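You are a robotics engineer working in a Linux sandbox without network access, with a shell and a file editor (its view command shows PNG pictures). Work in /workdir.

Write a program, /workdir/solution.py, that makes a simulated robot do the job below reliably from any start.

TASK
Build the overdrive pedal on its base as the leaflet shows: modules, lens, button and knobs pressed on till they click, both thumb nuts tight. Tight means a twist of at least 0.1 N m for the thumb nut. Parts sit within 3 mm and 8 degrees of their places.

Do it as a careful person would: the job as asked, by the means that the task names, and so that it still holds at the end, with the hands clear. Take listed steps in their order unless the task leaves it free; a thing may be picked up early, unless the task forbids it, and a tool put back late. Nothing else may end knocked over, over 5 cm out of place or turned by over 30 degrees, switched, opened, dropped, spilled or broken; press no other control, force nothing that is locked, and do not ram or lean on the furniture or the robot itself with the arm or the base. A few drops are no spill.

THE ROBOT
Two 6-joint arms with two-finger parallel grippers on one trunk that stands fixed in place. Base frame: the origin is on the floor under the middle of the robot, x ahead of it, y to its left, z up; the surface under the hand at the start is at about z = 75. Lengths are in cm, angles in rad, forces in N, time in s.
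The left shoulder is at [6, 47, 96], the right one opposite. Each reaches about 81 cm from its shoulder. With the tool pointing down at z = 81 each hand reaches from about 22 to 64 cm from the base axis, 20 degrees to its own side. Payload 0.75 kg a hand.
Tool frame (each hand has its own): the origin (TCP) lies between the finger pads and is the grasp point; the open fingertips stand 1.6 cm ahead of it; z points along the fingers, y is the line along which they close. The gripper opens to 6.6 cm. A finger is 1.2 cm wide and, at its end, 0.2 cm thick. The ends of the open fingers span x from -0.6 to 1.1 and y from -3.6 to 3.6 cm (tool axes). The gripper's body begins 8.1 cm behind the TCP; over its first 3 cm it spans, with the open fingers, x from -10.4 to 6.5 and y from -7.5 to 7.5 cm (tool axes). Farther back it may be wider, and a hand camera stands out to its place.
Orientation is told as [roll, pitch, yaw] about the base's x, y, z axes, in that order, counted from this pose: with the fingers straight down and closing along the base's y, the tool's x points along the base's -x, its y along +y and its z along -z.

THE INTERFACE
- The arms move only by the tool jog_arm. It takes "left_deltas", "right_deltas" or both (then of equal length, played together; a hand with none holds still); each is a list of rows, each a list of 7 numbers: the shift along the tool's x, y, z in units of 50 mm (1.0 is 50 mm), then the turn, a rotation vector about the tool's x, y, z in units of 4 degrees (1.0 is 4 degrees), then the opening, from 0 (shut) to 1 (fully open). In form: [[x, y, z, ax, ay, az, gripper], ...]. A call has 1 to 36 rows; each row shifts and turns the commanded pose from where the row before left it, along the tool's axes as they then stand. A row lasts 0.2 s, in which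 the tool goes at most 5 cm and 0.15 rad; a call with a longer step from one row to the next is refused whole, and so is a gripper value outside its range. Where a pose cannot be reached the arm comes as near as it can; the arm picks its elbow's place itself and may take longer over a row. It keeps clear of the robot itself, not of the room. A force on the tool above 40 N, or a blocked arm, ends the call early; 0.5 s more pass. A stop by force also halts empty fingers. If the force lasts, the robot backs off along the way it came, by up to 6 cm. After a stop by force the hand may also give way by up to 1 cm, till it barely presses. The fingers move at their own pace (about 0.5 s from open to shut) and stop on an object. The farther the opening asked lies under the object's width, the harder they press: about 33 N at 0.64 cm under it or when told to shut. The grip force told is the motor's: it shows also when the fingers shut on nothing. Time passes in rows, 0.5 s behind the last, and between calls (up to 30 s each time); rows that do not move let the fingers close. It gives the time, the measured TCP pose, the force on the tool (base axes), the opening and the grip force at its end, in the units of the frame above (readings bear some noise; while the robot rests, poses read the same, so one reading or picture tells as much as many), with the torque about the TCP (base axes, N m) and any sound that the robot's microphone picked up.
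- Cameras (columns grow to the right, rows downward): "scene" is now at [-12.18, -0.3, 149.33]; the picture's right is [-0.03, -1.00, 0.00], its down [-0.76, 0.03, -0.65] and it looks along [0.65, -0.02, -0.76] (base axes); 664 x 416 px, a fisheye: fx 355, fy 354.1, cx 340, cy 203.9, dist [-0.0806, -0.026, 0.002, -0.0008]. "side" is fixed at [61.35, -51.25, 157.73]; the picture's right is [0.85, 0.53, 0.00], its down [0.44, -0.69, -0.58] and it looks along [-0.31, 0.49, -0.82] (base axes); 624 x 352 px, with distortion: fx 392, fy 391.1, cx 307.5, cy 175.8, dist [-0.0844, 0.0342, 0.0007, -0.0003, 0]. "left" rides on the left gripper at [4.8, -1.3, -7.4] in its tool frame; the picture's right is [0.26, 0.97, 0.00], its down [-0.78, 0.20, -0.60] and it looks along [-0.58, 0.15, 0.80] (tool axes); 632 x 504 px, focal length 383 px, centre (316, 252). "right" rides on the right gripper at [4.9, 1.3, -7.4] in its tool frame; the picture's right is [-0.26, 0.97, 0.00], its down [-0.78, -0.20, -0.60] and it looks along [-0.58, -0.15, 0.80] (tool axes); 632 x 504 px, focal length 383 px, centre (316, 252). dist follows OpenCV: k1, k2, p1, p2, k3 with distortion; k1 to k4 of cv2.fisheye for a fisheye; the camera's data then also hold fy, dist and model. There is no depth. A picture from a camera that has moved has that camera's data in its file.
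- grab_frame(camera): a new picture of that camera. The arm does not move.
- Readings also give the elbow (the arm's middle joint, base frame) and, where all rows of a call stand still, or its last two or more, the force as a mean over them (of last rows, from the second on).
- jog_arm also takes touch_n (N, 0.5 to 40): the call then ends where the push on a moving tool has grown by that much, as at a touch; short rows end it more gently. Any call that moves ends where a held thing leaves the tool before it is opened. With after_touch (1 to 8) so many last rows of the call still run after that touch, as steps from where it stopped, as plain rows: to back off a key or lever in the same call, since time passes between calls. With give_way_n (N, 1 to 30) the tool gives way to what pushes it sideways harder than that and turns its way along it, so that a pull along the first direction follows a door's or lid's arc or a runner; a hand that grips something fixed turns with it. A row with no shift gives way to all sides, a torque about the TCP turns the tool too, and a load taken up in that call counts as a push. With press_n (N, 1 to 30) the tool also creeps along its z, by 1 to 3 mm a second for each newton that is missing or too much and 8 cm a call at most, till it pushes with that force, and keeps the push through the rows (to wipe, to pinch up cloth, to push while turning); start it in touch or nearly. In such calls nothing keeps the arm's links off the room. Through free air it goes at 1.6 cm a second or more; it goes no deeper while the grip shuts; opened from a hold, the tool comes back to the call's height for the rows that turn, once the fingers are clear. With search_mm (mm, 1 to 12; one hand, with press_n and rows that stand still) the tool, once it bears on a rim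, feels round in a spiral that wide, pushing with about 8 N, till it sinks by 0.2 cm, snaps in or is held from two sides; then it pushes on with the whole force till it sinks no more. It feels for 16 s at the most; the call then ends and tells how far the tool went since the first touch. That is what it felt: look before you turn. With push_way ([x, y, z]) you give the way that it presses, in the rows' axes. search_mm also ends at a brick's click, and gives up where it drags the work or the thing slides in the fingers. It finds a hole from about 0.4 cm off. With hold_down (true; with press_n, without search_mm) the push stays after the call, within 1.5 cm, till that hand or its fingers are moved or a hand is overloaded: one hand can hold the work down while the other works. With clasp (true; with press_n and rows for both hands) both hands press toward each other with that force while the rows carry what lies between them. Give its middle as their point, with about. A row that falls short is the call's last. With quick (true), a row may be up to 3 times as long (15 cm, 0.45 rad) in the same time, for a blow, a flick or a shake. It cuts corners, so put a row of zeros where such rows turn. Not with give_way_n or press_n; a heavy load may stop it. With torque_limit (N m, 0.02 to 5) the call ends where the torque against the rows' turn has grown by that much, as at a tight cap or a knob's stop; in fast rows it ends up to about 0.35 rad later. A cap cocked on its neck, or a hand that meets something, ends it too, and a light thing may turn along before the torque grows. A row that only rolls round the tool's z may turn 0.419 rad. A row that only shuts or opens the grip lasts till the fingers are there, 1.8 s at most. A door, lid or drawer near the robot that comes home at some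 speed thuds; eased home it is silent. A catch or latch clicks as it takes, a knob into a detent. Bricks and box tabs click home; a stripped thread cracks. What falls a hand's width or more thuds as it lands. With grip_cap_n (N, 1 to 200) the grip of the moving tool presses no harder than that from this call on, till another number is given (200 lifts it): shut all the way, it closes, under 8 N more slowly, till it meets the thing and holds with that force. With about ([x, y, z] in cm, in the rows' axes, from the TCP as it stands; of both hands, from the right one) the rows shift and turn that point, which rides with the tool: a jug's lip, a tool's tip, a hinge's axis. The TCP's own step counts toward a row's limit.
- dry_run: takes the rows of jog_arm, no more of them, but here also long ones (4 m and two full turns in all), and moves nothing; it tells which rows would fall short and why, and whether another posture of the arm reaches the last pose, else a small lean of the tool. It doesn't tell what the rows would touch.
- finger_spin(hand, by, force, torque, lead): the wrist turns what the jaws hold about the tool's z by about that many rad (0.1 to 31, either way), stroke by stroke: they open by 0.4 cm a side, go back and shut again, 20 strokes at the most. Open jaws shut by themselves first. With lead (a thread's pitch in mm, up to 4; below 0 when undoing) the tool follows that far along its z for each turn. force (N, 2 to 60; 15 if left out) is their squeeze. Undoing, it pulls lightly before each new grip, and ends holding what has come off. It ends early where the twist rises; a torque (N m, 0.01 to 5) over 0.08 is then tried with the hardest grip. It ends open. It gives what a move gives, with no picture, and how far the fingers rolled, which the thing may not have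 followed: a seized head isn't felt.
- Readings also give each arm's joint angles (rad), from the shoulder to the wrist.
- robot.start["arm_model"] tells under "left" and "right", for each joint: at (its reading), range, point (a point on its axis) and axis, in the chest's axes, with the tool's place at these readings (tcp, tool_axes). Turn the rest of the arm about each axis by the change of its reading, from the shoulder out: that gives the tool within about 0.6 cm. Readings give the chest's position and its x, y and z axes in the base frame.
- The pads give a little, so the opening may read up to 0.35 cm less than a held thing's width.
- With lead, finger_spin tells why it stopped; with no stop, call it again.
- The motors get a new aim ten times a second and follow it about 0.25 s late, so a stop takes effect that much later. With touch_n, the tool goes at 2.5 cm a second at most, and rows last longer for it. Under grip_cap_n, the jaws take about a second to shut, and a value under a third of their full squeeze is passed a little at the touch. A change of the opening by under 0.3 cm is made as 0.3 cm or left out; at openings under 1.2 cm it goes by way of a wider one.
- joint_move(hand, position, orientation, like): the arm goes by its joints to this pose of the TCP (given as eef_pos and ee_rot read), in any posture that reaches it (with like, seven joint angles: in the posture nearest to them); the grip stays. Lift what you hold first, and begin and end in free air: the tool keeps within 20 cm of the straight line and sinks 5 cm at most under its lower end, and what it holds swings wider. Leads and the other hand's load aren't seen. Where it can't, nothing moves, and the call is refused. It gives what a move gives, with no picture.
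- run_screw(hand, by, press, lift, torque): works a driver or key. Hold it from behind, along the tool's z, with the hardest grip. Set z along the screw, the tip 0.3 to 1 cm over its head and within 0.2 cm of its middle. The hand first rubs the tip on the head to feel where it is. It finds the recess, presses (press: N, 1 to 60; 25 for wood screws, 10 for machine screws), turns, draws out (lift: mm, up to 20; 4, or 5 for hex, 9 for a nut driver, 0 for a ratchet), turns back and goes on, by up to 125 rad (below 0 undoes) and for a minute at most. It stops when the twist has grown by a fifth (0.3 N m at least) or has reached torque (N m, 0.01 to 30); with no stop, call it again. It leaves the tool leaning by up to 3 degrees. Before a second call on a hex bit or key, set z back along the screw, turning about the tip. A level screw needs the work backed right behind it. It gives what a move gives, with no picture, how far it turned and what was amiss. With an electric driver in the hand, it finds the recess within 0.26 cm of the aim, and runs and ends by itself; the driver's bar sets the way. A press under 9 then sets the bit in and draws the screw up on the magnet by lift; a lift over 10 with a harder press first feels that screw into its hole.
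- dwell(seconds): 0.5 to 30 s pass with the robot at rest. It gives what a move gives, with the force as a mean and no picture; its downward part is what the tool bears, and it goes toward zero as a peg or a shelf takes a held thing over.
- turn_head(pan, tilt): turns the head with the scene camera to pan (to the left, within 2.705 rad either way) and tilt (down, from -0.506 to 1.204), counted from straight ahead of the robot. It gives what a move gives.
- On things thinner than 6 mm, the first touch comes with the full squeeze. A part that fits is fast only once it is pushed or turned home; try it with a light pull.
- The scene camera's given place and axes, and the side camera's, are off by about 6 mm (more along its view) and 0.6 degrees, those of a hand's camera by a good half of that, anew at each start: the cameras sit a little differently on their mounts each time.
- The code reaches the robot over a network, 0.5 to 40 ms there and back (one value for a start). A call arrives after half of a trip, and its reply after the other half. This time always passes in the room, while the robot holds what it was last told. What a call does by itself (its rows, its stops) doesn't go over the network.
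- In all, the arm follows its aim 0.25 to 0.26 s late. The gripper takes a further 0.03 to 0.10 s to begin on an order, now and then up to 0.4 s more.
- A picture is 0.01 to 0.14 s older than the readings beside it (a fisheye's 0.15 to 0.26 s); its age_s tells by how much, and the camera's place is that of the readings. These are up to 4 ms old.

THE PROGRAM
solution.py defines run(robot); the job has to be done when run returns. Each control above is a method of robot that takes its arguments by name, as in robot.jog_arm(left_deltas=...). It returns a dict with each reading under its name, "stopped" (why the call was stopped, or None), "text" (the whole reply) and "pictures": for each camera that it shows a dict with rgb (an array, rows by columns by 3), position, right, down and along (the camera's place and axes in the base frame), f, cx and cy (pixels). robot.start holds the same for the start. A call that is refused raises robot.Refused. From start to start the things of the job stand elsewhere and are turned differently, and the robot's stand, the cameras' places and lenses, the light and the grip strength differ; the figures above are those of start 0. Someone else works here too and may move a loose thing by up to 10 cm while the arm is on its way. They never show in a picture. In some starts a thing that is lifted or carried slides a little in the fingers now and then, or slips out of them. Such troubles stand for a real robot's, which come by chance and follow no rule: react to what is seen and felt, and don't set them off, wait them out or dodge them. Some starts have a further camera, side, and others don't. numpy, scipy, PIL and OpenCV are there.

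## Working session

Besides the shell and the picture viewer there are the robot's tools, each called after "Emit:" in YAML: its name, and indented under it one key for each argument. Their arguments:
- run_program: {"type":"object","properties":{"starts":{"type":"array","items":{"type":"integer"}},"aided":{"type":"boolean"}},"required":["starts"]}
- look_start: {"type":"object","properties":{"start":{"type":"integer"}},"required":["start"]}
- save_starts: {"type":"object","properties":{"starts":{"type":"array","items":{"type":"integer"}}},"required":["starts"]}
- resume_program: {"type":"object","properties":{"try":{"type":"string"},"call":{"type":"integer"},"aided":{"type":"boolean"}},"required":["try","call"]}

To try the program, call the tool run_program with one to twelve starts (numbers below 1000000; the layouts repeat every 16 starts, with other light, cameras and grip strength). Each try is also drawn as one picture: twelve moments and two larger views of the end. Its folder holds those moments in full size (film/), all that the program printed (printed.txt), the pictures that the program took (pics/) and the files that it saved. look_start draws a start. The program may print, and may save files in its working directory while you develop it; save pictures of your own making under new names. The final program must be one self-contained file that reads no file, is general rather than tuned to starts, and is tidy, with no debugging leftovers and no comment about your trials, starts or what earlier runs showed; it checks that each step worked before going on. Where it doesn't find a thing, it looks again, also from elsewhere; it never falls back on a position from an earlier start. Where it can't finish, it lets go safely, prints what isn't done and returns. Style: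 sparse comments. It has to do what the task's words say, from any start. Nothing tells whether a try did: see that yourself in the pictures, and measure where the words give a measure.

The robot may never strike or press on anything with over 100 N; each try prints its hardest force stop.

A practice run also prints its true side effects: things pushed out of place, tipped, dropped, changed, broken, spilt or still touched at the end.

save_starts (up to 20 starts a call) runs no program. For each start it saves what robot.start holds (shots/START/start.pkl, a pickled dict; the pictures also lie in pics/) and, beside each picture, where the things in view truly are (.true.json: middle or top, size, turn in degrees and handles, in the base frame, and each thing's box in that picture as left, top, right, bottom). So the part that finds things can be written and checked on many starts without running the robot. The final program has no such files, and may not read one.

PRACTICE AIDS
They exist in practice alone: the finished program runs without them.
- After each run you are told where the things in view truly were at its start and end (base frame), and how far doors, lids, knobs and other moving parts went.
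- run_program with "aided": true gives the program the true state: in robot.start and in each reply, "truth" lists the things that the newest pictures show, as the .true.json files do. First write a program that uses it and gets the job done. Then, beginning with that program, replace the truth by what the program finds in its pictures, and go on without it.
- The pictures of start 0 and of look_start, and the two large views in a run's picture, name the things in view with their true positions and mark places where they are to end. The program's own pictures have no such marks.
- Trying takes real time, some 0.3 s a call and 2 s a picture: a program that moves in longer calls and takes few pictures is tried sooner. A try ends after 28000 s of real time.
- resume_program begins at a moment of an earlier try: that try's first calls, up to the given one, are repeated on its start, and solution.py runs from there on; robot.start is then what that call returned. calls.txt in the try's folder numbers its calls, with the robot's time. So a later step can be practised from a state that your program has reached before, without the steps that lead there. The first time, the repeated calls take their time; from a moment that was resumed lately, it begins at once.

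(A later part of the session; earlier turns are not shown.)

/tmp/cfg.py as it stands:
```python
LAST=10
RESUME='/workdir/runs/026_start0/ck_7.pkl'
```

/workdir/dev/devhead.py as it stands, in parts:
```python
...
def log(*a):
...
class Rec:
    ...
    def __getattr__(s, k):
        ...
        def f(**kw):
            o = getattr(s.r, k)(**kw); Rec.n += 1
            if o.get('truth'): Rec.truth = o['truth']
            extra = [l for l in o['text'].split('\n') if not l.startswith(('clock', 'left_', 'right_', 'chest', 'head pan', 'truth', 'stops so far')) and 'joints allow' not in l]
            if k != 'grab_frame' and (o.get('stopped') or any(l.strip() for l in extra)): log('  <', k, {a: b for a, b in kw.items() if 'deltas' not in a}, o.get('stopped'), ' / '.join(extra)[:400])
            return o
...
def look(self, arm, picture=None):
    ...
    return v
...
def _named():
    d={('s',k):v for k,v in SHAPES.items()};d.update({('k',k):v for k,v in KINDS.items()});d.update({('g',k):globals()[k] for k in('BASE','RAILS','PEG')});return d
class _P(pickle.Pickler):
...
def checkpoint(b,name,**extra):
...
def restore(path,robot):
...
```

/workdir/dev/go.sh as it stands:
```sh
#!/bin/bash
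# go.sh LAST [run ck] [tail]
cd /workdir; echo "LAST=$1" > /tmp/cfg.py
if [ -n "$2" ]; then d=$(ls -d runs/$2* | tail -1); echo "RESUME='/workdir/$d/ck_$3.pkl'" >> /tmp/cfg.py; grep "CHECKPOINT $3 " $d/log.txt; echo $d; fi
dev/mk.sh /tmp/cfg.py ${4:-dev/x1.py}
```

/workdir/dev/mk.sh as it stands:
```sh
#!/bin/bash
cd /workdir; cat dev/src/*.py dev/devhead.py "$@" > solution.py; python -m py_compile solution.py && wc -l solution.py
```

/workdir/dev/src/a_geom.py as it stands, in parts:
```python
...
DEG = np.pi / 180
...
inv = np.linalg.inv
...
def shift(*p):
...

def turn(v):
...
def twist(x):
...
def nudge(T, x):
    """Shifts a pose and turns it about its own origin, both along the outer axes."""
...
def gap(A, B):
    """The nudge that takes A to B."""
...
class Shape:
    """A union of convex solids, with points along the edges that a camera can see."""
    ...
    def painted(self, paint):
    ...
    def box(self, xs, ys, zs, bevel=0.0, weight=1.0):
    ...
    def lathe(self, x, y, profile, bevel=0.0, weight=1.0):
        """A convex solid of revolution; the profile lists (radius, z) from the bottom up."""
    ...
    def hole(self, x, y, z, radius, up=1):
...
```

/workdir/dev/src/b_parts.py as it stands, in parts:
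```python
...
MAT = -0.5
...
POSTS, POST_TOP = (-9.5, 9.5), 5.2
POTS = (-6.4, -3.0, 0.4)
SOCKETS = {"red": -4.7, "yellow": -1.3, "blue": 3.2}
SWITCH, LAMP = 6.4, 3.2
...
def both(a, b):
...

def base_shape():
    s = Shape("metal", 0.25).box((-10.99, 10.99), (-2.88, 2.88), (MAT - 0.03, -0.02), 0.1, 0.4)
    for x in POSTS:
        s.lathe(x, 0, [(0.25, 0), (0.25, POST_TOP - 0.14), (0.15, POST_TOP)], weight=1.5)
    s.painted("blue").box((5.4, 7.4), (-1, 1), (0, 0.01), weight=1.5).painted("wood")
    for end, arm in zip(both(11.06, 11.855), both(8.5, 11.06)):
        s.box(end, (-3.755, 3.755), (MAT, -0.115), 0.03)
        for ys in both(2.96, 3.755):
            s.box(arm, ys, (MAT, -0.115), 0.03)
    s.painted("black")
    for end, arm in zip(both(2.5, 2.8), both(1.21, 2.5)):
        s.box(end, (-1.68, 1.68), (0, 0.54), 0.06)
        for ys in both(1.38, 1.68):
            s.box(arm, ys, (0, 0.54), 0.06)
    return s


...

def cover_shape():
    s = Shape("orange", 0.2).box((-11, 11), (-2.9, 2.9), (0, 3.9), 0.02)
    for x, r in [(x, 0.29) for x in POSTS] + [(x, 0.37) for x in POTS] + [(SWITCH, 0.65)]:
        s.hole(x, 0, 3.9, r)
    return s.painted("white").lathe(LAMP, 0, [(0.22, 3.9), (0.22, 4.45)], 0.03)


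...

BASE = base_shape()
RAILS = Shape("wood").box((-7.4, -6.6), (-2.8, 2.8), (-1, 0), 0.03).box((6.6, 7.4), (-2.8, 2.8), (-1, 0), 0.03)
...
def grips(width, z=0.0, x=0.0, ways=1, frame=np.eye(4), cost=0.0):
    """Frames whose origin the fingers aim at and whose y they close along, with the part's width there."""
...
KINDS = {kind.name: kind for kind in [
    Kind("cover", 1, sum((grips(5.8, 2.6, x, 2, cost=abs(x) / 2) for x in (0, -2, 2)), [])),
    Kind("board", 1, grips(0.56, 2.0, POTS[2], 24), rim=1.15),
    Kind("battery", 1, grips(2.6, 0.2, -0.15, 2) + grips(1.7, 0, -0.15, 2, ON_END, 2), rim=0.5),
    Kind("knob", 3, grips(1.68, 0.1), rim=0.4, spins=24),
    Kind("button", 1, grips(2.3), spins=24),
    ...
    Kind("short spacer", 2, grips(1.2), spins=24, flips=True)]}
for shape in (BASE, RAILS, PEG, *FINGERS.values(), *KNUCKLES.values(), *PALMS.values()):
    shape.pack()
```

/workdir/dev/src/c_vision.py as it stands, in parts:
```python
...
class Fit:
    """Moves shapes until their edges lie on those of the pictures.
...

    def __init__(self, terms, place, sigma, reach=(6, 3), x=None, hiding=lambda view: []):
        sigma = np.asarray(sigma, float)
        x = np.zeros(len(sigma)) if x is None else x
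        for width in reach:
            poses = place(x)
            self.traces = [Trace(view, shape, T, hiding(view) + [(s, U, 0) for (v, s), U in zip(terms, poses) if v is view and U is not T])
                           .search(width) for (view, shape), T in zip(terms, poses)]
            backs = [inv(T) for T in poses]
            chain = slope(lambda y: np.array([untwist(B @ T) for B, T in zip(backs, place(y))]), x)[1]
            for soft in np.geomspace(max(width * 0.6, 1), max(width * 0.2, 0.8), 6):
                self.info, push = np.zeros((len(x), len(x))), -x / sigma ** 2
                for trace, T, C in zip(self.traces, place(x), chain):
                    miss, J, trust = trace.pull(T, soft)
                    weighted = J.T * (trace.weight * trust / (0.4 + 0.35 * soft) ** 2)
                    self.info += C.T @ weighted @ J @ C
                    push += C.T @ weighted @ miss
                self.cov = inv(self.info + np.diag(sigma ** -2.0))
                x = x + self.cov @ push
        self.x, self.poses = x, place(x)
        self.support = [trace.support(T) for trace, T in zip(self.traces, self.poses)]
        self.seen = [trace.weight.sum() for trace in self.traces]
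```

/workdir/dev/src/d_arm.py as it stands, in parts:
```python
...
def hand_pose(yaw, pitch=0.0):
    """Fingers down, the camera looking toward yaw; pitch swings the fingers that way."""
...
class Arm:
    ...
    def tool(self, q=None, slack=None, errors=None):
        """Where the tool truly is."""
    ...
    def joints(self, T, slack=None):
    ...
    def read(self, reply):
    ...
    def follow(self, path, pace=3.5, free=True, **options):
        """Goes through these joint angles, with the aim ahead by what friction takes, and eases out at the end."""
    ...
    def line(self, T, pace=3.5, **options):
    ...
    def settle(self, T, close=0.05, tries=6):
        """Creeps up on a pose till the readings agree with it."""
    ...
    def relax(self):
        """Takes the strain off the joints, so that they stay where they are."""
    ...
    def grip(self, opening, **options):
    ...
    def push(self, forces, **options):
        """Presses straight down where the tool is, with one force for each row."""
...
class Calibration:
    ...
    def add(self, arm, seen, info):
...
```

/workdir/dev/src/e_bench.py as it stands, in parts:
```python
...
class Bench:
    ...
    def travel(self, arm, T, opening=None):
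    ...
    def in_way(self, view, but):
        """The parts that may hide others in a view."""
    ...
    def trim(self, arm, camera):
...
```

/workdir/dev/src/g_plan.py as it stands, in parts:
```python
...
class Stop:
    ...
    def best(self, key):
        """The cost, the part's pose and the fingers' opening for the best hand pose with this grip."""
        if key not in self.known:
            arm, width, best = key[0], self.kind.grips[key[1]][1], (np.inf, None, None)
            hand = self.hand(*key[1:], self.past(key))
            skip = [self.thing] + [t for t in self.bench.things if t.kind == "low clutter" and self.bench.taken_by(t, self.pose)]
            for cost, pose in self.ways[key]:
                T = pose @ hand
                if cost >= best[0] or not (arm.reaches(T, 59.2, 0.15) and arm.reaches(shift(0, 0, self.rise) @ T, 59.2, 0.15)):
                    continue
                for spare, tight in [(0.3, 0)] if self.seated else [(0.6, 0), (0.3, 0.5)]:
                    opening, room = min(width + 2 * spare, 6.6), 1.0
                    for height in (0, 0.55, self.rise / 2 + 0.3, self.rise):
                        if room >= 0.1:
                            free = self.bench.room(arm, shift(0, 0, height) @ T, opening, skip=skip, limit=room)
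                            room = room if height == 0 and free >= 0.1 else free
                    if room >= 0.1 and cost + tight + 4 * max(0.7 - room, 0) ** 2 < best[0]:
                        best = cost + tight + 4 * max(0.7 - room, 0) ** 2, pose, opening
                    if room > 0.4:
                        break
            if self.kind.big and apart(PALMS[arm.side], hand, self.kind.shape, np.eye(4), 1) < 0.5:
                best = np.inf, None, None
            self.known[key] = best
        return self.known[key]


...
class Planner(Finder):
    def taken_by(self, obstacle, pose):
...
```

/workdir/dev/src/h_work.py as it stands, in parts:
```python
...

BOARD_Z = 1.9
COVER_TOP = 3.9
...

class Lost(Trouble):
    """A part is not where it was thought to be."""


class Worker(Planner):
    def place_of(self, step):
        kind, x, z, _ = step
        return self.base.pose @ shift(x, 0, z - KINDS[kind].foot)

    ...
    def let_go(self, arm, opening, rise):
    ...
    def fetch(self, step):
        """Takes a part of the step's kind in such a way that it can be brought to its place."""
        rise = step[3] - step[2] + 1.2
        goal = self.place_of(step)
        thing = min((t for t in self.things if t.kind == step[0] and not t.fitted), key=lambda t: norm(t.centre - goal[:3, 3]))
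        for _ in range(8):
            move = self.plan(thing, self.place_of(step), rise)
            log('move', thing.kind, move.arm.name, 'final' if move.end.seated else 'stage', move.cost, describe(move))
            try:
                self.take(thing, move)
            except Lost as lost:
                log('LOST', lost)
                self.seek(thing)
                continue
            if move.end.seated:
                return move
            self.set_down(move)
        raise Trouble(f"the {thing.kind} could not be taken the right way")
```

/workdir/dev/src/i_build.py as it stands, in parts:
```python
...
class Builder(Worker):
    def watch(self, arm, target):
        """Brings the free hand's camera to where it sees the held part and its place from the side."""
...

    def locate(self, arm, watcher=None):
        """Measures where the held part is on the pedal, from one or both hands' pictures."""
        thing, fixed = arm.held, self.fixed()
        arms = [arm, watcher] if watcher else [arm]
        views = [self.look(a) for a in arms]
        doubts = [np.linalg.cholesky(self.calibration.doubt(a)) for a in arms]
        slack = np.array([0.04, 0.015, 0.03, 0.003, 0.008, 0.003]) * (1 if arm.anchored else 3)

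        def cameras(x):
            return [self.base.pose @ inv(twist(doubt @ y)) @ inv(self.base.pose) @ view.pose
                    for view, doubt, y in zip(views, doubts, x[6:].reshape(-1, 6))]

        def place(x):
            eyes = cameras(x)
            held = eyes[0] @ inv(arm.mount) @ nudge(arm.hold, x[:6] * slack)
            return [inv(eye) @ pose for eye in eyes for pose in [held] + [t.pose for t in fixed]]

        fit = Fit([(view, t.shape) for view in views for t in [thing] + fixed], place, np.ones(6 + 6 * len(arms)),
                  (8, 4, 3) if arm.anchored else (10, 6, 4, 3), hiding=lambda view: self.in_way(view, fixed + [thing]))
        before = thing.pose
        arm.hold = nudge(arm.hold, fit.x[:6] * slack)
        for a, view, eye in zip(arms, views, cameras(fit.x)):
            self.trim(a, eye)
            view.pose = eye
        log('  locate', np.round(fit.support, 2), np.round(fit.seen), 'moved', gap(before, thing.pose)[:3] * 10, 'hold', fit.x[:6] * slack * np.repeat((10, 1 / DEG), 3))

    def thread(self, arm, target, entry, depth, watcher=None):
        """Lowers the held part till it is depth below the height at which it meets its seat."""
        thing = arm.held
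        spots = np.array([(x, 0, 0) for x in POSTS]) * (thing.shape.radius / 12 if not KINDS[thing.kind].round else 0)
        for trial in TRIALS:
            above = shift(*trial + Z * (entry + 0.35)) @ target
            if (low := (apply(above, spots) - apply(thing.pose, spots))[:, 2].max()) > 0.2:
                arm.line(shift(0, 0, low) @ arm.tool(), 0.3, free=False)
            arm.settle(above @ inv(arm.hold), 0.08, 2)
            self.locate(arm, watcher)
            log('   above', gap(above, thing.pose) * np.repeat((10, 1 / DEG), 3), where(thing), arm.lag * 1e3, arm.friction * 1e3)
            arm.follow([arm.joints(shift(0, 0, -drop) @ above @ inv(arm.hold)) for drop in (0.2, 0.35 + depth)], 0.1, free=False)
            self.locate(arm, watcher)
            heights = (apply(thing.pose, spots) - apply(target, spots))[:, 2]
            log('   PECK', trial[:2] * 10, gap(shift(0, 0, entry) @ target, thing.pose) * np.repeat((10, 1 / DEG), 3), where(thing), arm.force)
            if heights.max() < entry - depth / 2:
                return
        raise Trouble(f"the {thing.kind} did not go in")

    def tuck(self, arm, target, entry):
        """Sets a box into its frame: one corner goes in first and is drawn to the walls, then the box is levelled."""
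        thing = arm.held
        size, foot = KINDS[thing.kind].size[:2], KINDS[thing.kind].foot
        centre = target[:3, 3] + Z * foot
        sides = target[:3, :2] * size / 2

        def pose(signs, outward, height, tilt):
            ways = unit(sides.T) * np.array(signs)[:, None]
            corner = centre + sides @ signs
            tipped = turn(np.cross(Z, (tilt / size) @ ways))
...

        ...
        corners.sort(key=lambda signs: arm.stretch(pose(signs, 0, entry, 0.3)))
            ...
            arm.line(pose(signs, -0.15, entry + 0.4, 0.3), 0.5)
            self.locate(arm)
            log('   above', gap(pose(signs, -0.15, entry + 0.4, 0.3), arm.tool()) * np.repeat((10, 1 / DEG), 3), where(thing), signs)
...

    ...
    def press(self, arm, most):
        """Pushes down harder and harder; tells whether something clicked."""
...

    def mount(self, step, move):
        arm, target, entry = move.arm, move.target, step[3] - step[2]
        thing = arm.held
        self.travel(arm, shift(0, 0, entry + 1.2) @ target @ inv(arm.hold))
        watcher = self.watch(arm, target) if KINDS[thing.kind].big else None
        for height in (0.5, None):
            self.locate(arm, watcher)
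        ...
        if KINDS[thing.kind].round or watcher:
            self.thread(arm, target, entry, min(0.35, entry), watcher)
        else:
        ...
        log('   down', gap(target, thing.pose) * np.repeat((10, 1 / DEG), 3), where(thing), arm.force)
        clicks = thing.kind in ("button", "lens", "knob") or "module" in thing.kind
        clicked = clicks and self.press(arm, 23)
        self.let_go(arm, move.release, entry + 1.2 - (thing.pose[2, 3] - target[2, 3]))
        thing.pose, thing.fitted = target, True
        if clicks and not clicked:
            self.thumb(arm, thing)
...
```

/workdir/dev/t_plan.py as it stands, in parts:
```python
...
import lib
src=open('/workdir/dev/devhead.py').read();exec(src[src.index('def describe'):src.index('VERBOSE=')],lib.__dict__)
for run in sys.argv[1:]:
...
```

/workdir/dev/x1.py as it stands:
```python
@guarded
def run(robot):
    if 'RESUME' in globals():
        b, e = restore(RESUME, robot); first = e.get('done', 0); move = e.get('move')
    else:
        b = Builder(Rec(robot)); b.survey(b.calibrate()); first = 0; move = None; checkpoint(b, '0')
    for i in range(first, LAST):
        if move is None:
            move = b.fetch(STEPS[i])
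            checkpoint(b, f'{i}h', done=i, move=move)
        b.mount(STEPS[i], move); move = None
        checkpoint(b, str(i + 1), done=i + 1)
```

```bash
cd /workdir; python - <<'E'
import re
p='dev/src/b_parts.py';s=open(p).read()
a=s.index('def base_shape');b=s.index('def cover_shape')
s=s[:a]+'''def with_nest(s):
    s.painted("wood")
    for end, arm in zip(both(11.06, 11.855), both(8.5, 11.06)):
        s.box(end, (-3.755, 3.755), (MAT, -0.115), 0.03)
        for ys in both(2.96, 3.755):
            s.box(arm, ys, (MAT, -0.115), 0.03)
    return s


def plate_shape():
    s = Shape("metal", 0.25).box((-10.99, 10.99), (-2.88, 2.88), (MAT - 0.03, -0.02), 0.1, 0.4)
    for x in POSTS:
        s.lathe(x, 0, [(0.25, 0), (0.25, POST_TOP - 0.14), (0.15, POST_TOP)], weight=1.5)
    s.painted("blue").box((5.4, 7.4), (-1, 1), (0, 0.01), weight=1.5).painted("black")
    for end, arm in zip(both(2.5, 2.8), both(1.21, 2.5)):
        s.box(end, (-1.68, 1.68), (0, 0.54), 0.06)
        for ys in both(1.38, 1.68):
            s.box(arm, ys, (0, 0.54), 0.06)
    return s


def board_shape():
    s = Shape("green", 0.2).box((-10.3, 10.3), (-2.29, 2.29), (0, 0.16), 0.02)
    for x in POSTS:
        s.hole(x, 0, 0.16, 0.3).hole(x, 0, 0, 0.3, -1)
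    s.painted("metal")
    for x in POTS:
        s.lathe(x, 0, [(0.8, 0.16), (0.8, 0.96)], 0.04, 0.6).lathe(x, 0, [(0.3, 0.96), (0.3, 3.27), (0.2, 3.37)])
    s.lathe(SWITCH, 0, [(0.58, 1.56), (0.58, 2.86), (0.47, 2.98)]).lathe(SWITCH, 0, [(0.45, 2.98), (0.45, 3.68), (0.35, 3.78)])
    s.painted("blue").box((SWITCH - 0.9, SWITCH + 0.9), (-0.9, 0.9), (0.16, 1.56), 0.04)
    for paint, x in SOCKETS.items():
        s.painted(paint)
        for xs, ys in zip(both(0.64, 0.84), both(1.05, 1.245)):
            s.box(np.add(xs, x), (-1.245, 1.245), (0.16, 0.46), 0.02).box((x - 0.64, x + 0.64), ys, (0.16, 0.46), 0.02)
    return s


'''+s[b:]
s=s.replace('BASE = base_shape()','PLATE, NEST, BASE = plate_shape(), with_nest(Shape("wood", 0.25)), with_nest(plate_shape())')
s=s.replace('grips(0.56, 2.0','grips(0.6, 2.0').replace('for shape in (BASE, RAILS','for shape in (PLATE, NEST, BASE, RAILS')
open(p,'w').write(s)

p='dev/src/c_vision.py';s=open(p).read()
s=s.replace('x=None, hiding=lambda view: []):','x=None, hiding=lambda view: [], faith=1.0):')
s=s.replace('(trace.weight * trust / (0.4','(faith * trace.weight * trust / (0.4')
open(p,'w').write(s)

p='dev/src/g_plan.py';s=open(p).read()
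s=s.replace('if t.kind == "low clutter" and self.bench.taken_by(t, self.pose)]','if t.kind == "low clutter"\n                                   and (self.kind.big or self.bench.taken_by(t, self.pose))]')
open(p,'w').write(s)

p='dev/src/h_work.py';s=open(p).read()
a=s.index('BOARD_Z = 1.9');b=s.index('class Lost')
s=s[:a]+'''class Step:
    """A part's place: x along the pedal, the height of its underside, and the top of what it fits on."""

    def __init__(self, kind, x, z, top, carrier="base", over=None):
        self.kind, self.x, self.z, self.carrier = kind, x, z, carrier
        self.entry, self.rise = top - z, (over or top) - z + 1.2
        self.clicks = carrier != "base"


BOARD_Z, COVER_TOP = 1.9, 3.9
STEPS = [*(Step("long spacer", x, 0, POST_TOP) for x in POSTS),
         Step("battery", 0, 0, 0.54),
         Step("board", 0, BOARD_Z, POST_TOP),
         *(Step(paint + " module", x, BOARD_Z + 0.16, BOARD_Z + 0.46, "board") for paint, x in SOCKETS.items()),
         *(Step("short spacer", x, BOARD_Z + 0.16, POST_TOP) for x in POSTS),
         Step("cover", 0, 0, 1.57, over=BOARD_Z + 3.78),
         *(Step("nut", x, COVER_TOP, POST_TOP) for x in POSTS),
         Step("button", SWITCH, BOARD_Z + 3.1, BOARD_Z + 3.78, "board"),
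         Step("lens", LAMP, COVER_TOP, 4.45, "cover"),
         *(Step("knob", x, COVER_TOP + 0.1, BOARD_Z + 3.37, "board") for x in POTS)]


'''+s[b:]
s=s.replace('''        kind, x, z, _ = step
        return self.base.pose @ shift(x, 0, z - KINDS[kind].foot)''','''        return self.base.pose @ shift(step.x, 0, step.z - KINDS[step.kind].foot)''')
s=s.replace('''        rise = step[3] - step[2] + 1.2
''','').replace('t.kind == step[0]','t.kind == step.kind').replace('self.place_of(step), rise)','self.place_of(step), step.rise)')
open(p,'w').write(s)

p='dev/src/i_build.py';s=open(p).read()
a=s.index('    def locate(');b=s.index('    def thread(')
s=s[:a]+'''    def locate(self, arm):
        """Measures where the held part is on what is to carry it, from one or both hands' pictures."""
        thing, fixed = arm.held, self.fixed()
        arms = [arm, self.watcher] if self.watcher else [arm]
        views = [self.look(a) for a in arms]
        doubts = [np.linalg.cholesky(self.calibration.doubt(a)) for a in arms]
        slack = np.array([0.04, 0.015, 0.03, 0.003, 0.008, 0.003]) * (1 if arm.anchored else 3)
        bodies = {"nest": (NEST, self.base.pose), **{t.kind: (PLATE if t is self.base else t.shape, t.pose) for t in fixed}}
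        carrier = bodies.pop(self.step.carrier)
        play = np.array([0.04, 0.04, 0.02, 0.01, 0.002, 0.003])

        def cameras(x):
            return [self.base.pose @ inv(twist(doubt @ y)) @ inv(self.base.pose) @ view.pose
                    for view, doubt, y in zip(views, doubts, x[6:].reshape(-1, 6))]

        def place(x):
            eyes = cameras(x)
            held = eyes[0] @ inv(arm.mount) @ nudge(arm.hold, x[:6] * slack)
            loose = [pose @ twist(y * play) for (_, pose), y in zip(bodies.values(), x.reshape(-1, 6)[1 + len(arms):])]
            return [inv(eye) @ pose for eye in eyes for pose in [held, carrier[1]] + loose]

        shapes = [thing.shape, carrier[0]] + [shape for shape, _ in bodies.values()]
        fit = Fit([(view, shape) for view in views for shape in shapes], place, np.ones(6 * (1 + len(arms) + len(bodies))),
                  (8, 4, 3) if arm.anchored else (10, 6, 4, 3), hiding=lambda view: self.in_way(view, fixed + [thing]), faith=0.4)
        before = thing.pose
        arm.hold = nudge(arm.hold, fit.x[:6] * slack)
        for a, view, eye in zip(arms, views, cameras(fit.x)):
            self.trim(a, eye)
            view.pose = eye
        log('  locate', np.round(fit.support, 2), np.round(fit.seen), 'moved', gap(before, thing.pose)[:3] * 10, 'hold', fit.x[:6] * slack * np.repeat((10, 1 / DEG), 3))

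'''+s[b:]
s=s.replace('def thread(self, arm, target, entry, depth, watcher=None)','def thread(self, arm, target, entry, depth)').replace('self.locate(arm, watcher)','self.locate(arm)')
s=s.replace('''    def mount(self, step, move):
        arm, target, entry = move.arm, move.target, step[3] - step[2]
        thing = arm.held
        self.travel(arm, shift(0, 0, entry + 1.2) @ target @ inv(arm.hold))
        watcher = self.watch(arm, target) if KINDS[thing.kind].big else None
        for height in (0.5, None):''','''    def mount(self, step, move):
        arm, target, entry = move.arm, move.target, step.entry
        thing, self.step = arm.held, step
        self.travel(arm, shift(0, 0, step.rise) @ target @ inv(arm.hold))
        watcher = self.watcher = self.watch(arm, target) if KINDS[thing.kind].big else None
        for height in [step.rise - entry - 0.7, 1.0, None] if step.kind == "cover" else (0.5, None):''')
s=s.replace('min(0.35, entry), watcher)','min(0.35, entry))')
s=s.replace('''        clicks = thing.kind in ("button", "lens", "knob") or "module" in thing.kind
        clicked = clicks and self.press(arm, 23)
        self.let_go(arm, move.release, entry + 1.2 - (thing.pose[2, 3] - target[2, 3]))''','''        clicked = step.clicks and self.press(arm, 23)
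        self.let_go(arm, move.release, min(step.rise, 3))''').replace('if clicks and not clicked','if step.clicks and not clicked')
open(p,'w').write(s)
p='dev/devhead.py';s=open(p).read()
s=s.replace("for k in('BASE','RAILS','PEG')","for k in('BASE','RAILS','PEG','PLATE','NEST')")
s=s.replace("'truth', 'stops so far'","'truth', 'stops so far'")
open(p,'w').write(s)
E
grep -n "stops so far" dev/devhead.py | head -2; dev/go.sh 10 027 9
```

```text
22:            extra = [l for l in o['text'].split('\n') if not l.startswith(('clock', 'left_', 'right_', 'chest', 'head pan', 'truth', 'stops so far')) and 'joints allow' not in l]
[148 c585 p24] CHECKPOINT 9 call 585
runs/027_start0
1894 solution.py
```

Emit:
resume_program:
  try: "027_start0"
  call: 585
  aided: true

```text
start 0: the program ran to its end; ended at 896 s after 37 calls; force stops 0; side effects: none; picture: runs/028_start0/film.png
truly, at the start (base frame, cm): block battery middle [35.0, -25.1, 76.7], turned -85.0 degrees; long spacer middle [34.1, 17.0, 76.8], turned 104.0 degrees; long spacer middle [40.4, 36.5, 76.8], turned 125.0 degrees; pedal circuit board middle [52.0, 5.0, 78.8], turned -90.0 degrees; short spacer middle [37.0, 15.4, 76.7], turned -59.0 degrees; short spacer middle [46.1, 34.3, 76.7], turned -54.0 degrees; pedal cover middle [51.8, 30.5, 78.2], turned -90.0 degrees; tone module middle [53.4, -18.2, 76.5], turned 93.0 degrees; tone module middle [53.8, -21.0, 76.6], turned -96.0 degrees; tone module middle [44.3, -25.2, 76.5], turned 1.0 degrees; thumb nut middle [44.2, -15.0, 76.5], turned -47.0 degrees; thumb nut middle [53.7, -14.7, 76.5], turned 18.0 degrees; lamp lens middle [42.5, -19.2, 76.4], turned -23.0 degrees; foot button middle [44.3, -31.6, 76.5],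 turned 173.0 degrees; pedal knob middle [49.5, -10.4, 76.8], turned 159.0 degrees; pedal knob middle [48.5, -15.8, 76.8], turned 88.0 degrees
truly, at the end (base frame, cm): pedal circuit board middle [42.7, 5.1, 80.2], turned -90.0 degrees; short spacer middle [42.8, -4.4, 79.3], turned -97.0 degrees; pedal cover middle [42.7, 5.1, 78.7], turned -90.0 degrees; tone module middle [42.7, 6.4, 79.2], turned -91.0 degrees; tone module middle [42.7, 1.9, 79.2], turned -91.0 degrees; thumb nut middle [44.2, -15.0, 76.5], turned -47.0 degrees; thumb nut middle [53.7, -14.7, 76.5], turned 18.0 degrees; lamp lens middle [42.5, -19.2, 76.4], turned -23.0 degrees; foot button middle [44.3, -31.6, 76.5], turned 173.0 degrees; pedal knob middle [49.5, -10.4, 76.8], turned 159.0 degrees; pedal knob middle [48.5, -15.8, 76.8], turned 88.0 degrees; pedal knob middle [53.5, -24.9, 76.8], turned 104.0 degrees; pedal base middle [42.7, 5.0, 78.7], turned -90.0 degrees; pedal kit board middle [44.2, 5.0, 75.9], turned -90.0 degrees; pedal leaflet middle [66.3, 6.1, 89.3], turned -86.0 degrees; adding machine one key middle [60.6, -22.3, 78.7], slid to -0.0 (shut 0.0, open 0.3)
truly, parts that move: label printer print key slides from 0 (shut) to 3 (open) mm: -0 at the start, -0 to -0 on the way, -0 at the end; pencil sharpener shavings tray slides from 0 (shut) to 85 (open) mm: 0 at the start, 0 to 0 on the way, 0 at the end; postal scale tare key slides from 0 (shut) to 3 (open) mm: -0 at the start, -0 to -0 on the way, -0 at the end; adding machine one key slides from 0 (shut) to 3 (open) mm: -0 at the start, -0 to -0 on the way, -0 at the end
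75 s
```

```bash
cd /workdir; W=200 dev/L 028; python dev/v.py 028 4 0.7 all 0 2 3 4 9 10 13 14 2>&1 | tail -3
```

```text
/workdir/runs/028_start0
[0 c585 p0] move cover left final 0.15 (51.3,30.1) yaw -90 pitch -0 st 48.5 -> (42.1,4.6) yaw -90 pitch 0 st 55.8 w 5.8 open 6.6 hold [0.36 0. 3.57]
[4 c587 p1] sight cover 0.94 [ 0.5 0.91 0.2 -0.01 0.04 -0.03] 0.05
[6 c589 p2] sight cover 0.92 [ 0.11 -0.01 0.1 -0.09 0.02 -0.05] 0.05
[12 c595 p2] at grip [ 0.32 0.06 0.45 0.04 -0.12 -0.04]
[14 c596 p2] gripped 5.74 5.8 32.9 [ 0.23 -0.08 0.36 0.22 -0.2 -0.05]
[18 c598 p3] gauge cover 0.83 260.54 [-0.25 0.15 -0.39 -0.03 -0.03 0.12] width 5.74
[18 c598 p3] CHECKPOINT 9h call 598
[32 c600 p3] watcher at [32.64 -6.39 92.01] 50.0 35.0 0.03
[34 c602 p5] locate [0.81 0. 0. 0. 0.86 0.63 0.77 0.73] [259. 0. 0. 0. 198. 89. 64. 327.] moved [-0.14 -1.06 1.04] hold [ 0.05 -0.01 -0.03 0.05 0.06 -0.06]
[34 c602 p5] near [ 0.42 2.76 55.85 0.24 -0.35 0.4 ] ('T', [42.8, 5.3, 85.8], -90.0, 0)
[37 c605 p7] locate [0.8 0. 0. 0. 0.85 0.65 0.61 0.74] [260. 0. 0. 0. 208. 71. 64. 272.] moved [-0.43 -0.32 -0.2 ] hold [-0.11 0.04 0.05 -0.04 -0. 0.02]
[37 c605 p7] near [ 1.59 -0.5 46.78 -0.01 -0.56 0.19] ('T', [42.9, 5.0, 84.9], -90.0, 0)
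[43 c608 p9] locate [0.79 0. 0. 0. 0.88 0.64 0.65 0. ] [259. 0. 0. 0. 211. 69. 61. 0.] moved [-0.14 -0.21 -0.06] hold [ 0.06 -0.03 -0.02 0.06 -0.02 0.01]
[43 c608 p9] near [ 0.42 1.76 9.64 0.13 -0.07 0.09] ('T', [42.8, 5.3, 81.1], -90.0, 0)
[47 c612 p11] locate [0.78 0. 0. 0. 0.87 0.45 0.62 0. ] [259. 0. 0. 0. 214. 37. 58. 0.] moved [ 0.04 -0.77 0.08] hold [ 0.01 -0. -0.02 -0. -0. 0. ]
[47 c612 p11] above [ 0.03 -0.48 1.35 0.19 -0.07 -0.09] ('T', [42.8, 5.0, 80.7], -90.0, 0) [-2.22 -6.93 -3.56 -2.91 2.65 2.55] [ 4.85 14.45 5.71 3.2 1. 4.8 ]
[56 c615 p13] locate [0.79 0.53 0. 0.83 0.86 0.67 0.64 0.67] [240. 21. 0. 76. 199. 41. 58. 41.] moved [-0.2 0.2 -0.03] hold [ 0.02 0.03 -0. -0.01 0.1 -0.03]
[56 c615 p13] PECK [0. 0.] [-1.7 0.71 -5.13 0.04 -0.08 0.05] ('T', [42.6, 5.2, 79.7], -90.0, 0) [ 2.3 -3.3 -0.5]
[62 c616 p13] lower [-1.46 0.71 3.85 0.4 0.23 0.08] [-2.4 3.5 -1.2]
[67 c617 p13] lower [-0.95 0.66 0.73 0.14 0.04 0.14] [-0.6 -1.2 1.2]
[68 c619 p15] locate [0.81 0.73 0. 0.85 0.85 0.66 0.57 0.7 ] [227. 28. 0. 110. 187. 48. 58. 58.] moved [0.66 0.18 0.53] hold [-0. 0. -0.04 -0.06 0. -0.02]
[68 c619 p15] down [-0.29 0.84 1.26 0.12 -0.07 0.18] ('T', [42.7, 5.2, 78.8], -90.0, 0) [-0.6 -1.2 1.2]
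[75 c622 p16] DONE cover ('T', [42.7, 5.1, 78.7], -90.0, 1)
[75 c622 p16] CHECKPOINT 10 call 622
```

View /tmp/a.png

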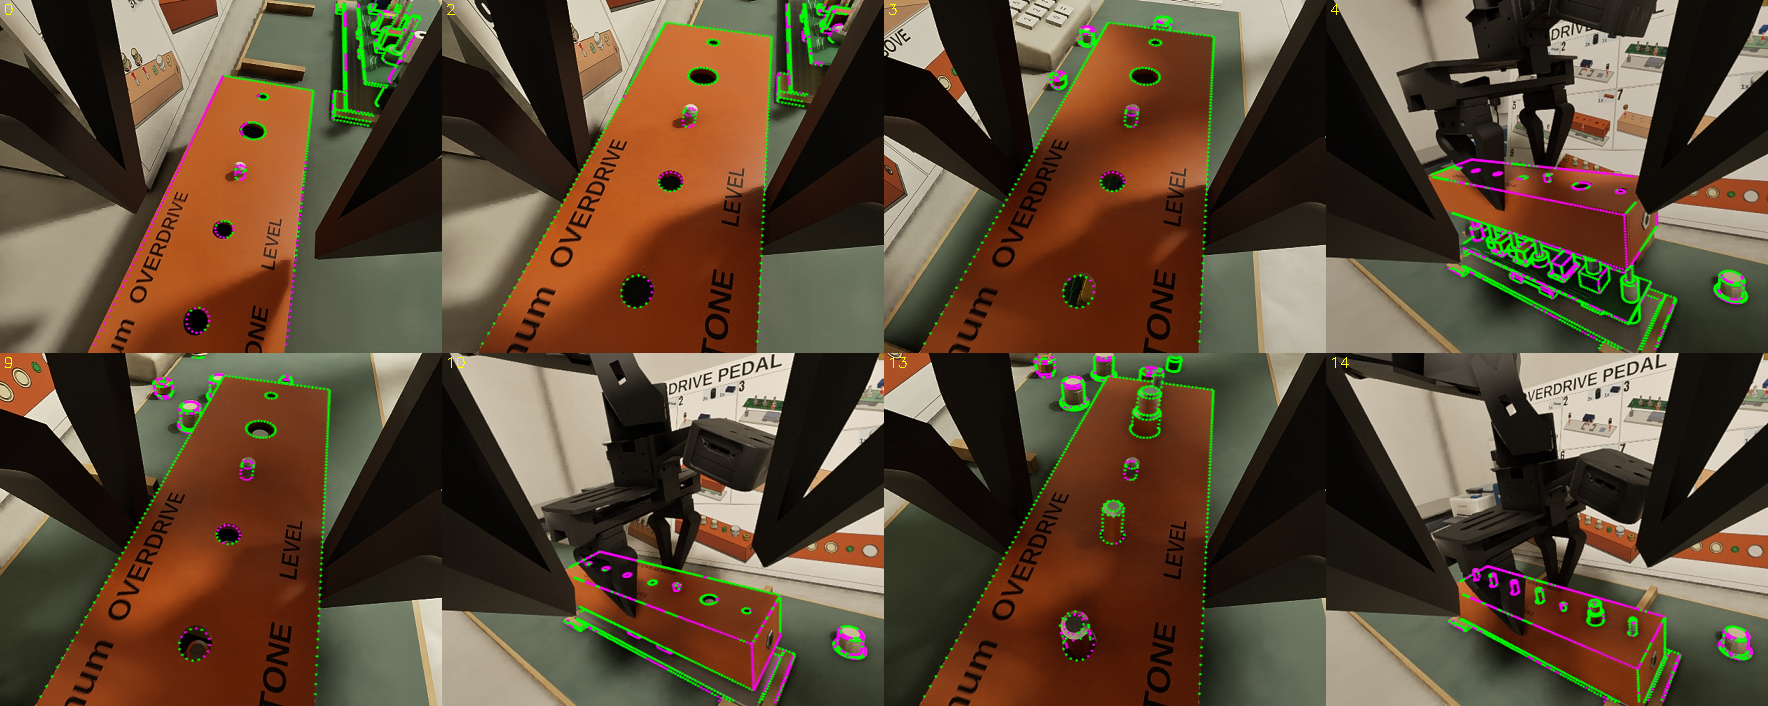

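```bash
cd /workdir
cat > dev/x5.py <<'E'
def nutinfo():
    return [(t['centre'], t.get('yaw'), t.get('tilt')) for t in Rec.truth or [] if 'nut' in t['name'] and t['centre'][2] > 79]
@guarded
def run(robot):
    b, e = restore(RESUME, robot)
    step = STEPS[10]
    move = b.fetch(step)
    arm, target, entry = move.arm, move.target, step.entry
    thing, b.step, b.watcher = arm.held, step, None
    b.travel(arm, shift(0, 0, step.rise) @ target @ inv(arm.hold))
    for height in (0.5, 0.35):
        b.locate(arm)
        log('   near', gap(shift(0, 0, entry) @ target, thing.pose) * np.repeat((10, 1 / DEG), 3), nutinfo())
        arm.settle(shift(0, 0, entry + height) @ target @ inv(arm.hold), 0.06, 3)
    b.locate(arm)
    log('   above', gap(shift(0, 0, entry) @ target, thing.pose) * np.repeat((10, 1 / DEG), 3), nutinfo())
    checkpoint(b, '10a', done=10, move=move)
    for d in (0.2, 0.4, 0.6):
        arm.follow([arm.joints(shift(0, 0, entry - d) @ target @ inv(arm.hold))], 0.1, free=False)
        b.locate(arm)
        log('   peck', d, gap(shift(0, 0, entry) @ target, thing.pose) * np.repeat((10, 1 / DEG), 3), nutinfo(), arm.force, arm.reply[arm.name + '_ft_torque'])
    checkpoint(b, '10b', done=10, move=move)
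    for k in range(3):
        T = thing.pose @ turn(-Z * 0.5) @ inv(arm.hold)
        T = shift(*(target[:2, 3] - thing.pose[:2, 3]), -0.1) @ T
        arm.line(T, 0.5, free=False)
        b.locate(arm)
        log('   turn', gap(shift(0, 0, entry) @ target, thing.pose) * np.repeat((10, 1 / DEG), 3), nutinfo(), arm.force, arm.reply[arm.name + '_ft_torque'])
    checkpoint(b, '10c', done=10, move=move)
E
dev/go.sh 11 028 10 dev/x5.py
```

```text
[75 c622 p16] CHECKPOINT 10 call 622
runs/028_start0
1911 solution.py
```

Emit:
resume_program:
  try: "028_start0"
  call: 622
  aided: true

```text
start 0: the program ran to its end; ended at 974 s after 56 calls; force stops 0; side effects: pedal nut0 is still touched; picture: runs/029_start0/film.png
truly, at the start (base frame, cm): block battery middle [35.0, -25.1, 76.7], turned -85.0 degrees; long spacer middle [34.1, 17.0, 76.8], turned 104.0 degrees; long spacer middle [40.4, 36.5, 76.8], turned 125.0 degrees; pedal circuit board middle [52.0, 5.0, 78.8], turned -90.0 degrees; short spacer middle [37.0, 15.4, 76.7], turned -59.0 degrees; short spacer middle [46.1, 34.3, 76.7], turned -54.0 degrees; pedal cover middle [51.8, 30.5, 78.2], turned -90.0 degrees; tone module middle [53.4, -18.2, 76.5], turned 93.0 degrees; tone module middle [53.8, -21.0, 76.6], turned -96.0 degrees; tone module middle [44.3, -25.2, 76.5], turned 1.0 degrees; thumb nut middle [44.2, -15.0, 76.5], turned -47.0 degrees; thumb nut middle [53.7, -14.7, 76.5], turned 18.0 degrees; lamp lens middle [42.5, -19.2, 76.4], turned -23.0 degrees; foot button middle [44.3, -31.6, 76.5], turned 173.0 degrees; pedal knob middle [49.5, -10.4, 76.8], turned 159.0 degrees; pedal knob middle [48.5, -15.8, 76.8], turned 88.0 degrees
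truly, at the end (base frame, cm): pedal circuit board middle [42.7, 5.1, 80.2], turned -90.0 degrees; short spacer middle [42.7, 14.6, 79.3], turned -98.0 degrees; short spacer middle [42.8, -4.4, 79.3], turned -97.0 degrees; pedal cover middle [42.7, 5.1, 78.7], turned -90.0 degrees; thumb nut middle [42.8, 14.4, 82.4], turned -177.0 degrees; thumb nut middle [53.7, -14.7, 76.5], turned 18.0 degrees; lamp lens middle [42.5, -19.2, 76.4], turned -23.0 degrees; foot button middle [44.3, -31.6, 76.5], turned 173.0 degrees; pedal knob middle [49.5, -10.4, 76.8], turned 159.0 degrees; pedal knob middle [48.5, -15.8, 76.8], turned 88.0 degrees; pedal knob middle [53.5, -24.9, 76.8], turned 104.0 degrees; pedal base middle [42.7, 5.0, 78.7], turned -90.0 degrees; pedal kit board middle [44.2, 5.0, 75.9], turned -90.0 degrees; pedal leaflet middle [66.3, 6.1, 89.3], turned -86.0 degrees; letter middle [46.8, -50.0, 75.2], turned -178.0 degrees; letter middle [46.8, -50.0, 75.1], turned 180.0 degrees
truly, parts that move: adding machine one key slides from 0 (shut) to 3 (open) mm: -0 at the start, -0 to -0 on the way, -0 at the end; adding machine zero key slides from 0 (shut) to 3 (open) mm: -0 at the start, -0 to -0 on the way, -0 at the end; label printer print key slides from 0 (shut) to 3 (open) mm: -0 at the start, -0 to -0 on the way, -0 at the end; pencil sharpener shavings tray slides from 0 (shut) to 85 (open) mm: 0 at the start, 0 to 0 on the way, 0 at the end; adding machine total key slides from 0 (shut) to 3 (open) mm: -0 at the start, -0 to -0 on the way, -0 at the end; adding machine two key slides from 0 (shut) to 3 (open) mm: -0 at the start, -0 to -0 on the way, -0 at the end; adding machine four key slides from 0 (shut) to 3 (open) mm: -0 at the start, -0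 to -0 on the way, -0 at the end; adding machine plus key slides from 0 (shut) to 3 (open) mm: -0 at the start, -0 to -0 on the way, -0 at the end
100 s
```

```bash
cd /workdir; W=220 dev/L 029
```

```text
/workdir/runs/029_start0
[1 c622 p0] move nut right stage 0.01 (43.7,-14.8) yaw 45 pitch 0 st 49.6 -> (35.5,0.1) yaw 30 pitch 0 st 55.6 w 1.67 open 2.9 hold [0.36 0. 1.22]
[7 c625 p1] sight nut 1.02 [ 0.8 -0.11 0.1 0.03 -0.07 -0. ] 0.15
[9 c627 p2] sight nut 1.02 [-0.33 0.28 0.18 0.04 -0.08 -0. ] 0.15
[20 c634 p2] at grip [-0.62 -0.44 -0.02 -0.11 0.23 0.03]
[21 c635 p2] gripped 1.58 1.67 33.5 [-0.97 0.14 -0.08 0.1 0.31 0.03]
[23 c637 p3] gauge nut 0.73 59.98 [-0.41 0.01 -0.5 0.21 0.27 -0. ] width 1.58
[27 c639 p4] gauge nut 0.76 58.95 [ 0.1 -0.11 -0.13 -0.03 -0.35 0. ] width 1.58
[34 c642 p4] set down [-1.3 -0.62 -0.01 -0.17 0.38 -0.16]
[37 c644 p4] move nut left final 0.02 (35.6,-0.1) yaw -15 pitch 0 st 55.7 -> (42.4,14.2) yaw -45 pitch 0 st 49.4 w 1.67 open 2.9 hold [0.36 0. 1.3 ]
[44 c647 p5] sight nut 1.07 [-0.07 0.02 0.14 0.01 -0.04 -0. ] 0.05
[47 c649 p6] sight nut 1.08 [ 0.02 0.04 0.09 0.01 -0.04 -0. ] 0.05
[53 c656 p6] at grip [ 0.27 -0.66 -0.38 -0.23 -0.05 -0.09]
[54 c657 p6] gripped 1.57 1.67 33.0 [-0.66 -0.67 -0.49 -0.28 0.17 0.01]
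[56 c659 p7] gauge nut 0.76 52.0 [-0.64 0.12 -0.08 0.12 -0.6 -0. ] width 1.57
[60 c661 p8] locate [0.8 0.85 0.89 0.69 0. ] [52. 34. 51. 91. 0.] moved [ 0.01 -1.39 -0.35] hold [-0. 0.04 -0.02 0.04 -0.5 -0. ]
[60 c661 p8] near [-0.28 -0.49 13.58 -0.69 -0.34 0.22] [([42.7, 14.5, 83.6], -91.0, 1)]
[62 c663 p9] locate [0.8 0.55 0.84 0.75 0. ] [52. 4. 50. 90. 0.] moved [ 0.13 -0.2 0.12] hold [ 0.01 -0.02 0.05 0. -0.02 0. ]
[62 c663 p9] near [ 0.06 -0.58 5.92 -0.33 -0.25 0.12] [([42.7, 14.6, 82.8], -92.0, 1)]
[66 c666 p10] locate [0.76 0.84 0.87 0.77 0. ] [52. 17. 52. 84. 0.] moved [ 0.06 0.08 -0.41] hold [-0.01 -0.03 0.03 -0. 0.01 -0. ]
[66 c666 p10] above [ 0.21 0.46 2.83 0.13 -0.05 0.27] [([42.7, 14.6, 82.6], -91.0, 2)]
[66 c666 p10] CHECKPOINT 10a call 666
[70 c668 p11] locate [0.77 0.7 0.85 0.78 0. ] [52. 9. 53. 82. 0.] moved [-0.21 0.27 -0.03] hold [-0.04 0. 0.02 0.01 -0.01 0. ]
[70 c668 p11] peck 0.2 [-0.44 -0.68 -1.14 -0.07 0.17 0.1 ] [([42.6, 14.5, 82.2], -92.0, 2)] [0.7 0.4 2.7] [0.02, 0.0, 0.06]
[76 c670 p12] locate [0.77 0. 0.86 0.78 0. ] [52. 0. 52. 82. 0.] moved [-0.04 -0.07 -0.05] hold [-0.01 0. 0.03 0. 0. 0. ]
[76 c670 p12] peck 0.4 [-0.36 -0.73 -1.35 -0.08 0.16 -0.23] [([42.7, 14.5, 82.2], -92.0, 2)] [0.4 0.9 2.8] [0.02, 0.0, 0.0]
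[83 c672 p13] locate [0.76 0. 0.74 0.81 0. ] [52. 0. 55. 73. 0.] moved [-0. -0.01 -0.05] hold [ 0.01 0. -0.01 0. 0.04 0. ]
[83 c672 p13] peck 0.6 [-0.52 -0.49 -6.41 -0.04 0.22 -0.12] [([42.7, 14.5, 81.7], -92.0, 2)] [-0.5 -0.5 1.9] [0.04, -0.02, -0.02]
[83 c672 p13] CHECKPOINT 10b call 672
[90 c674 p14] locate [0.72 0. 0.73 0.89 0.52] [ 52. 0. 57. 133. 13.] moved [-0.18 -0.16 -0.3 ] hold [ 0.01 -0. -0.05 0. -0.06 0. ]
[90 c674 p14] turn [ 0.5 -0.91 -4.33 -0.38 -0.02 -28.84] [([42.8, 14.5, 81.9], -120.0, 0)] [ 1.8 -1.2 -0.8] [0.03, 0.01, 0.03]
[97 c676 p15] locate [0.76 0.53 0.66 0.78 0.82] [ 52. 21. 56. 195. 127.] moved [-0.09 -0.19 0.64] hold [ 0.01 0.01 0.02 0. -0.04 -0. ]
[97 c676 p15] turn [ 0.72 -1.14 -1.44 -0.58 -0.56 -57.44] [([42.8, 14.5, 82.1], -148.0, 0)] [ 2.3 -1. -0.5] [0.04, 0.03, 0.0]
[100 c678 p16] locate [0.76 0.17 0.72 0.88 0. ] [ 52. 2. 59. 121. 0.] moved [-0.13 0.18 -0.41] hold [-0.01 0.04 0.08 0.01 -0.04 0. ]
[100 c678 p16] turn [ 0.5 -1.48 0.76 -0.59 -1.4 -85.96] [([42.8, 14.4, 82.4], -177.0, 2)] [ 2.5 -1.3 -1.1] [0.06, 0.04, 0.04]
[100 c678 p16] CHECKPOINT 10c call 678
```

```bash
cd /workdir; cat > dev/x5.py <<'E'
def nutinfo():
    return [(t['centre'], t.get('yaw'), t.get('tilt')) for t in Rec.truth or [] if 'nut' in t['name'] and t['centre'][2] > 79]
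@guarded
def run(robot):
    b, e = restore(RESUME, robot)
    step = STEPS[10]; move = e['move']
    arm, target, entry = move.arm, move.target, step.entry
    thing, b.step, b.watcher = arm.held, step, None
    def show(tag):
        b.look(arm)
        log(tag, gap(target, arm.tool() @ arm.hold) * np.repeat((10, 1 / DEG), 3), nutinfo(), arm.force, arm.reply[arm.name + '_ft_torque'], arm.width)
    for f in (3, 6, 9):
        arm.push([f * .5, f, f]); show(f'push {f}')
    arm.relax(); show('relax')
    arm.held = None
    arm.grip(2.6); show('open')
    axis = inv(twist(arm.errors[24:])); log('axis', axis[:3, 3], axis[:3, 2], arm.hold[:3, 3])
    here = arm.tool() @ arm.hold
    T = shift(*target[:2, 3], here[2, 3]) @ hand_pose(-0.8) @ shift(0, 0, -1.3) @ inv(axis)
    arm.settle(T, 0.05, 5); show('centred')
    checkpoint(b, '10d', done=10, move=move)
    for k in range(4):
        r = b.robot.finger_spin(hand=arm.name, by=6.28, force=15, torque=0.12, lead=0.8)
        arm.read(r); arm.aim = arm.q.copy(); show('spin')
        if k == 0: log(r['text'].replace('\n', ' / ')[:1500], [k for k in r])
    checkpoint(b, '10e', done=10, move=move)
E
dev/go.sh 11 029 10b dev/x5.py
```

```text
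[83 c672 p13] CHECKPOINT 10b call 672
runs/029_start0
1908 solution.py
```

Emit:
resume_program:
  try: "029_start0"
  call: 672
  aided: true

```text
start 0: the program ran to its end; ended at 1085 s after 21 calls; force stops 0; side effects: none; picture: runs/030_start0/film.png
truly, at the start (base frame, cm): block battery middle [35.0, -25.1, 76.7], turned -85.0 degrees; long spacer middle [34.1, 17.0, 76.8], turned 104.0 degrees; long spacer middle [40.4, 36.5, 76.8], turned 125.0 degrees; pedal circuit board middle [52.0, 5.0, 78.8], turned -90.0 degrees; short spacer middle [37.0, 15.4, 76.7], turned -59.0 degrees; short spacer middle [46.1, 34.3, 76.7], turned -54.0 degrees; pedal cover middle [51.8, 30.5, 78.2], turned -90.0 degrees; tone module middle [53.4, -18.2, 76.5], turned 93.0 degrees; tone module middle [53.8, -21.0, 76.6], turned -96.0 degrees; tone module middle [44.3, -25.2, 76.5], turned 1.0 degrees; thumb nut middle [44.2, -15.0, 76.5], turned -47.0 degrees; thumb nut middle [53.7, -14.7, 76.5], turned 18.0 degrees; lamp lens middle [42.5, -19.2, 76.4], turned -23.0 degrees; foot button middle [44.3, -31.6, 76.5], turned 173.0 degrees; pedal knob middle [49.5, -10.4, 76.8], turned 159.0 degrees; pedal knob middle [48.5, -15.8, 76.8], turned 88.0 degrees
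truly, at the end (base frame, cm): pedal circuit board middle [42.7, 5.1, 80.2], turned -90.0 degrees; pedal cover middle [42.7, 5.1, 78.7], turned -90.0 degrees; thumb nut middle [42.7, 14.5, 81.2], turned -76.0 degrees; thumb nut middle [53.7, -14.7, 76.5], turned 18.0 degrees; lamp lens middle [42.5, -19.2, 76.4], turned -23.0 degrees; foot button middle [44.3, -31.6, 76.5], turned 173.0 degrees; pedal knob middle [49.5, -10.4, 76.8], turned 159.0 degrees; pedal knob middle [48.5, -15.8, 76.8], turned 88.0 degrees; pedal knob middle [53.5, -24.9, 76.8], turned 104.0 degrees; pedal base middle [42.7, 5.0, 78.7], turned -90.0 degrees; pedal kit board middle [44.2, 5.0, 75.9], turned -90.0 degrees; pedal leaflet middle [66.3, 6.1, 89.3], turned -86.0 degrees; letter middle [46.8, -50.0, 75.2], turned -178.0 degrees; letter middle [46.8, -50.0, 75.1], turned 180.0 degrees; adding machine total key middle [57.9, -27.9, 78.1], slid to -0.0 (shut 0.0, open 0.3); adding machine plus key middle [60.6, -30.7, 78.7], slid to -0.0 (shut 0.0, open 0.3)
truly, parts that move: adding machine one key slides from 0 (shut) to 3 (open) mm: -0 at the start, -0 to -0 on the way, -0 at the end; adding machine zero key slides from 0 (shut) to 3 (open) mm: -0 at the start, -0 to -0 on the way, -0 at the end; adding machine four key slides from 0 (shut) to 3 (open) mm: -0 at the start, -0 to -0 on the way, -0 at the end; adding machine two key slides from 0 (shut) to 3 (open) mm: -0 at the start, -0 to -0 on the way, -0 at the end; adding machine total key slides from 0 (shut) to 3 (open) mm: -0 at the start, -0 to -0 on the way, -0 at the end; adding machine plus key slides from 0 (shut) to 3 (open) mm: -0 at the start, -0 to -0 on the way, -0 at the end; adding machine three key slides from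 0 (shut) to 3 (open) mm: -0 at the start, -0 to -0 on the way, -0 at the end
263 s
```

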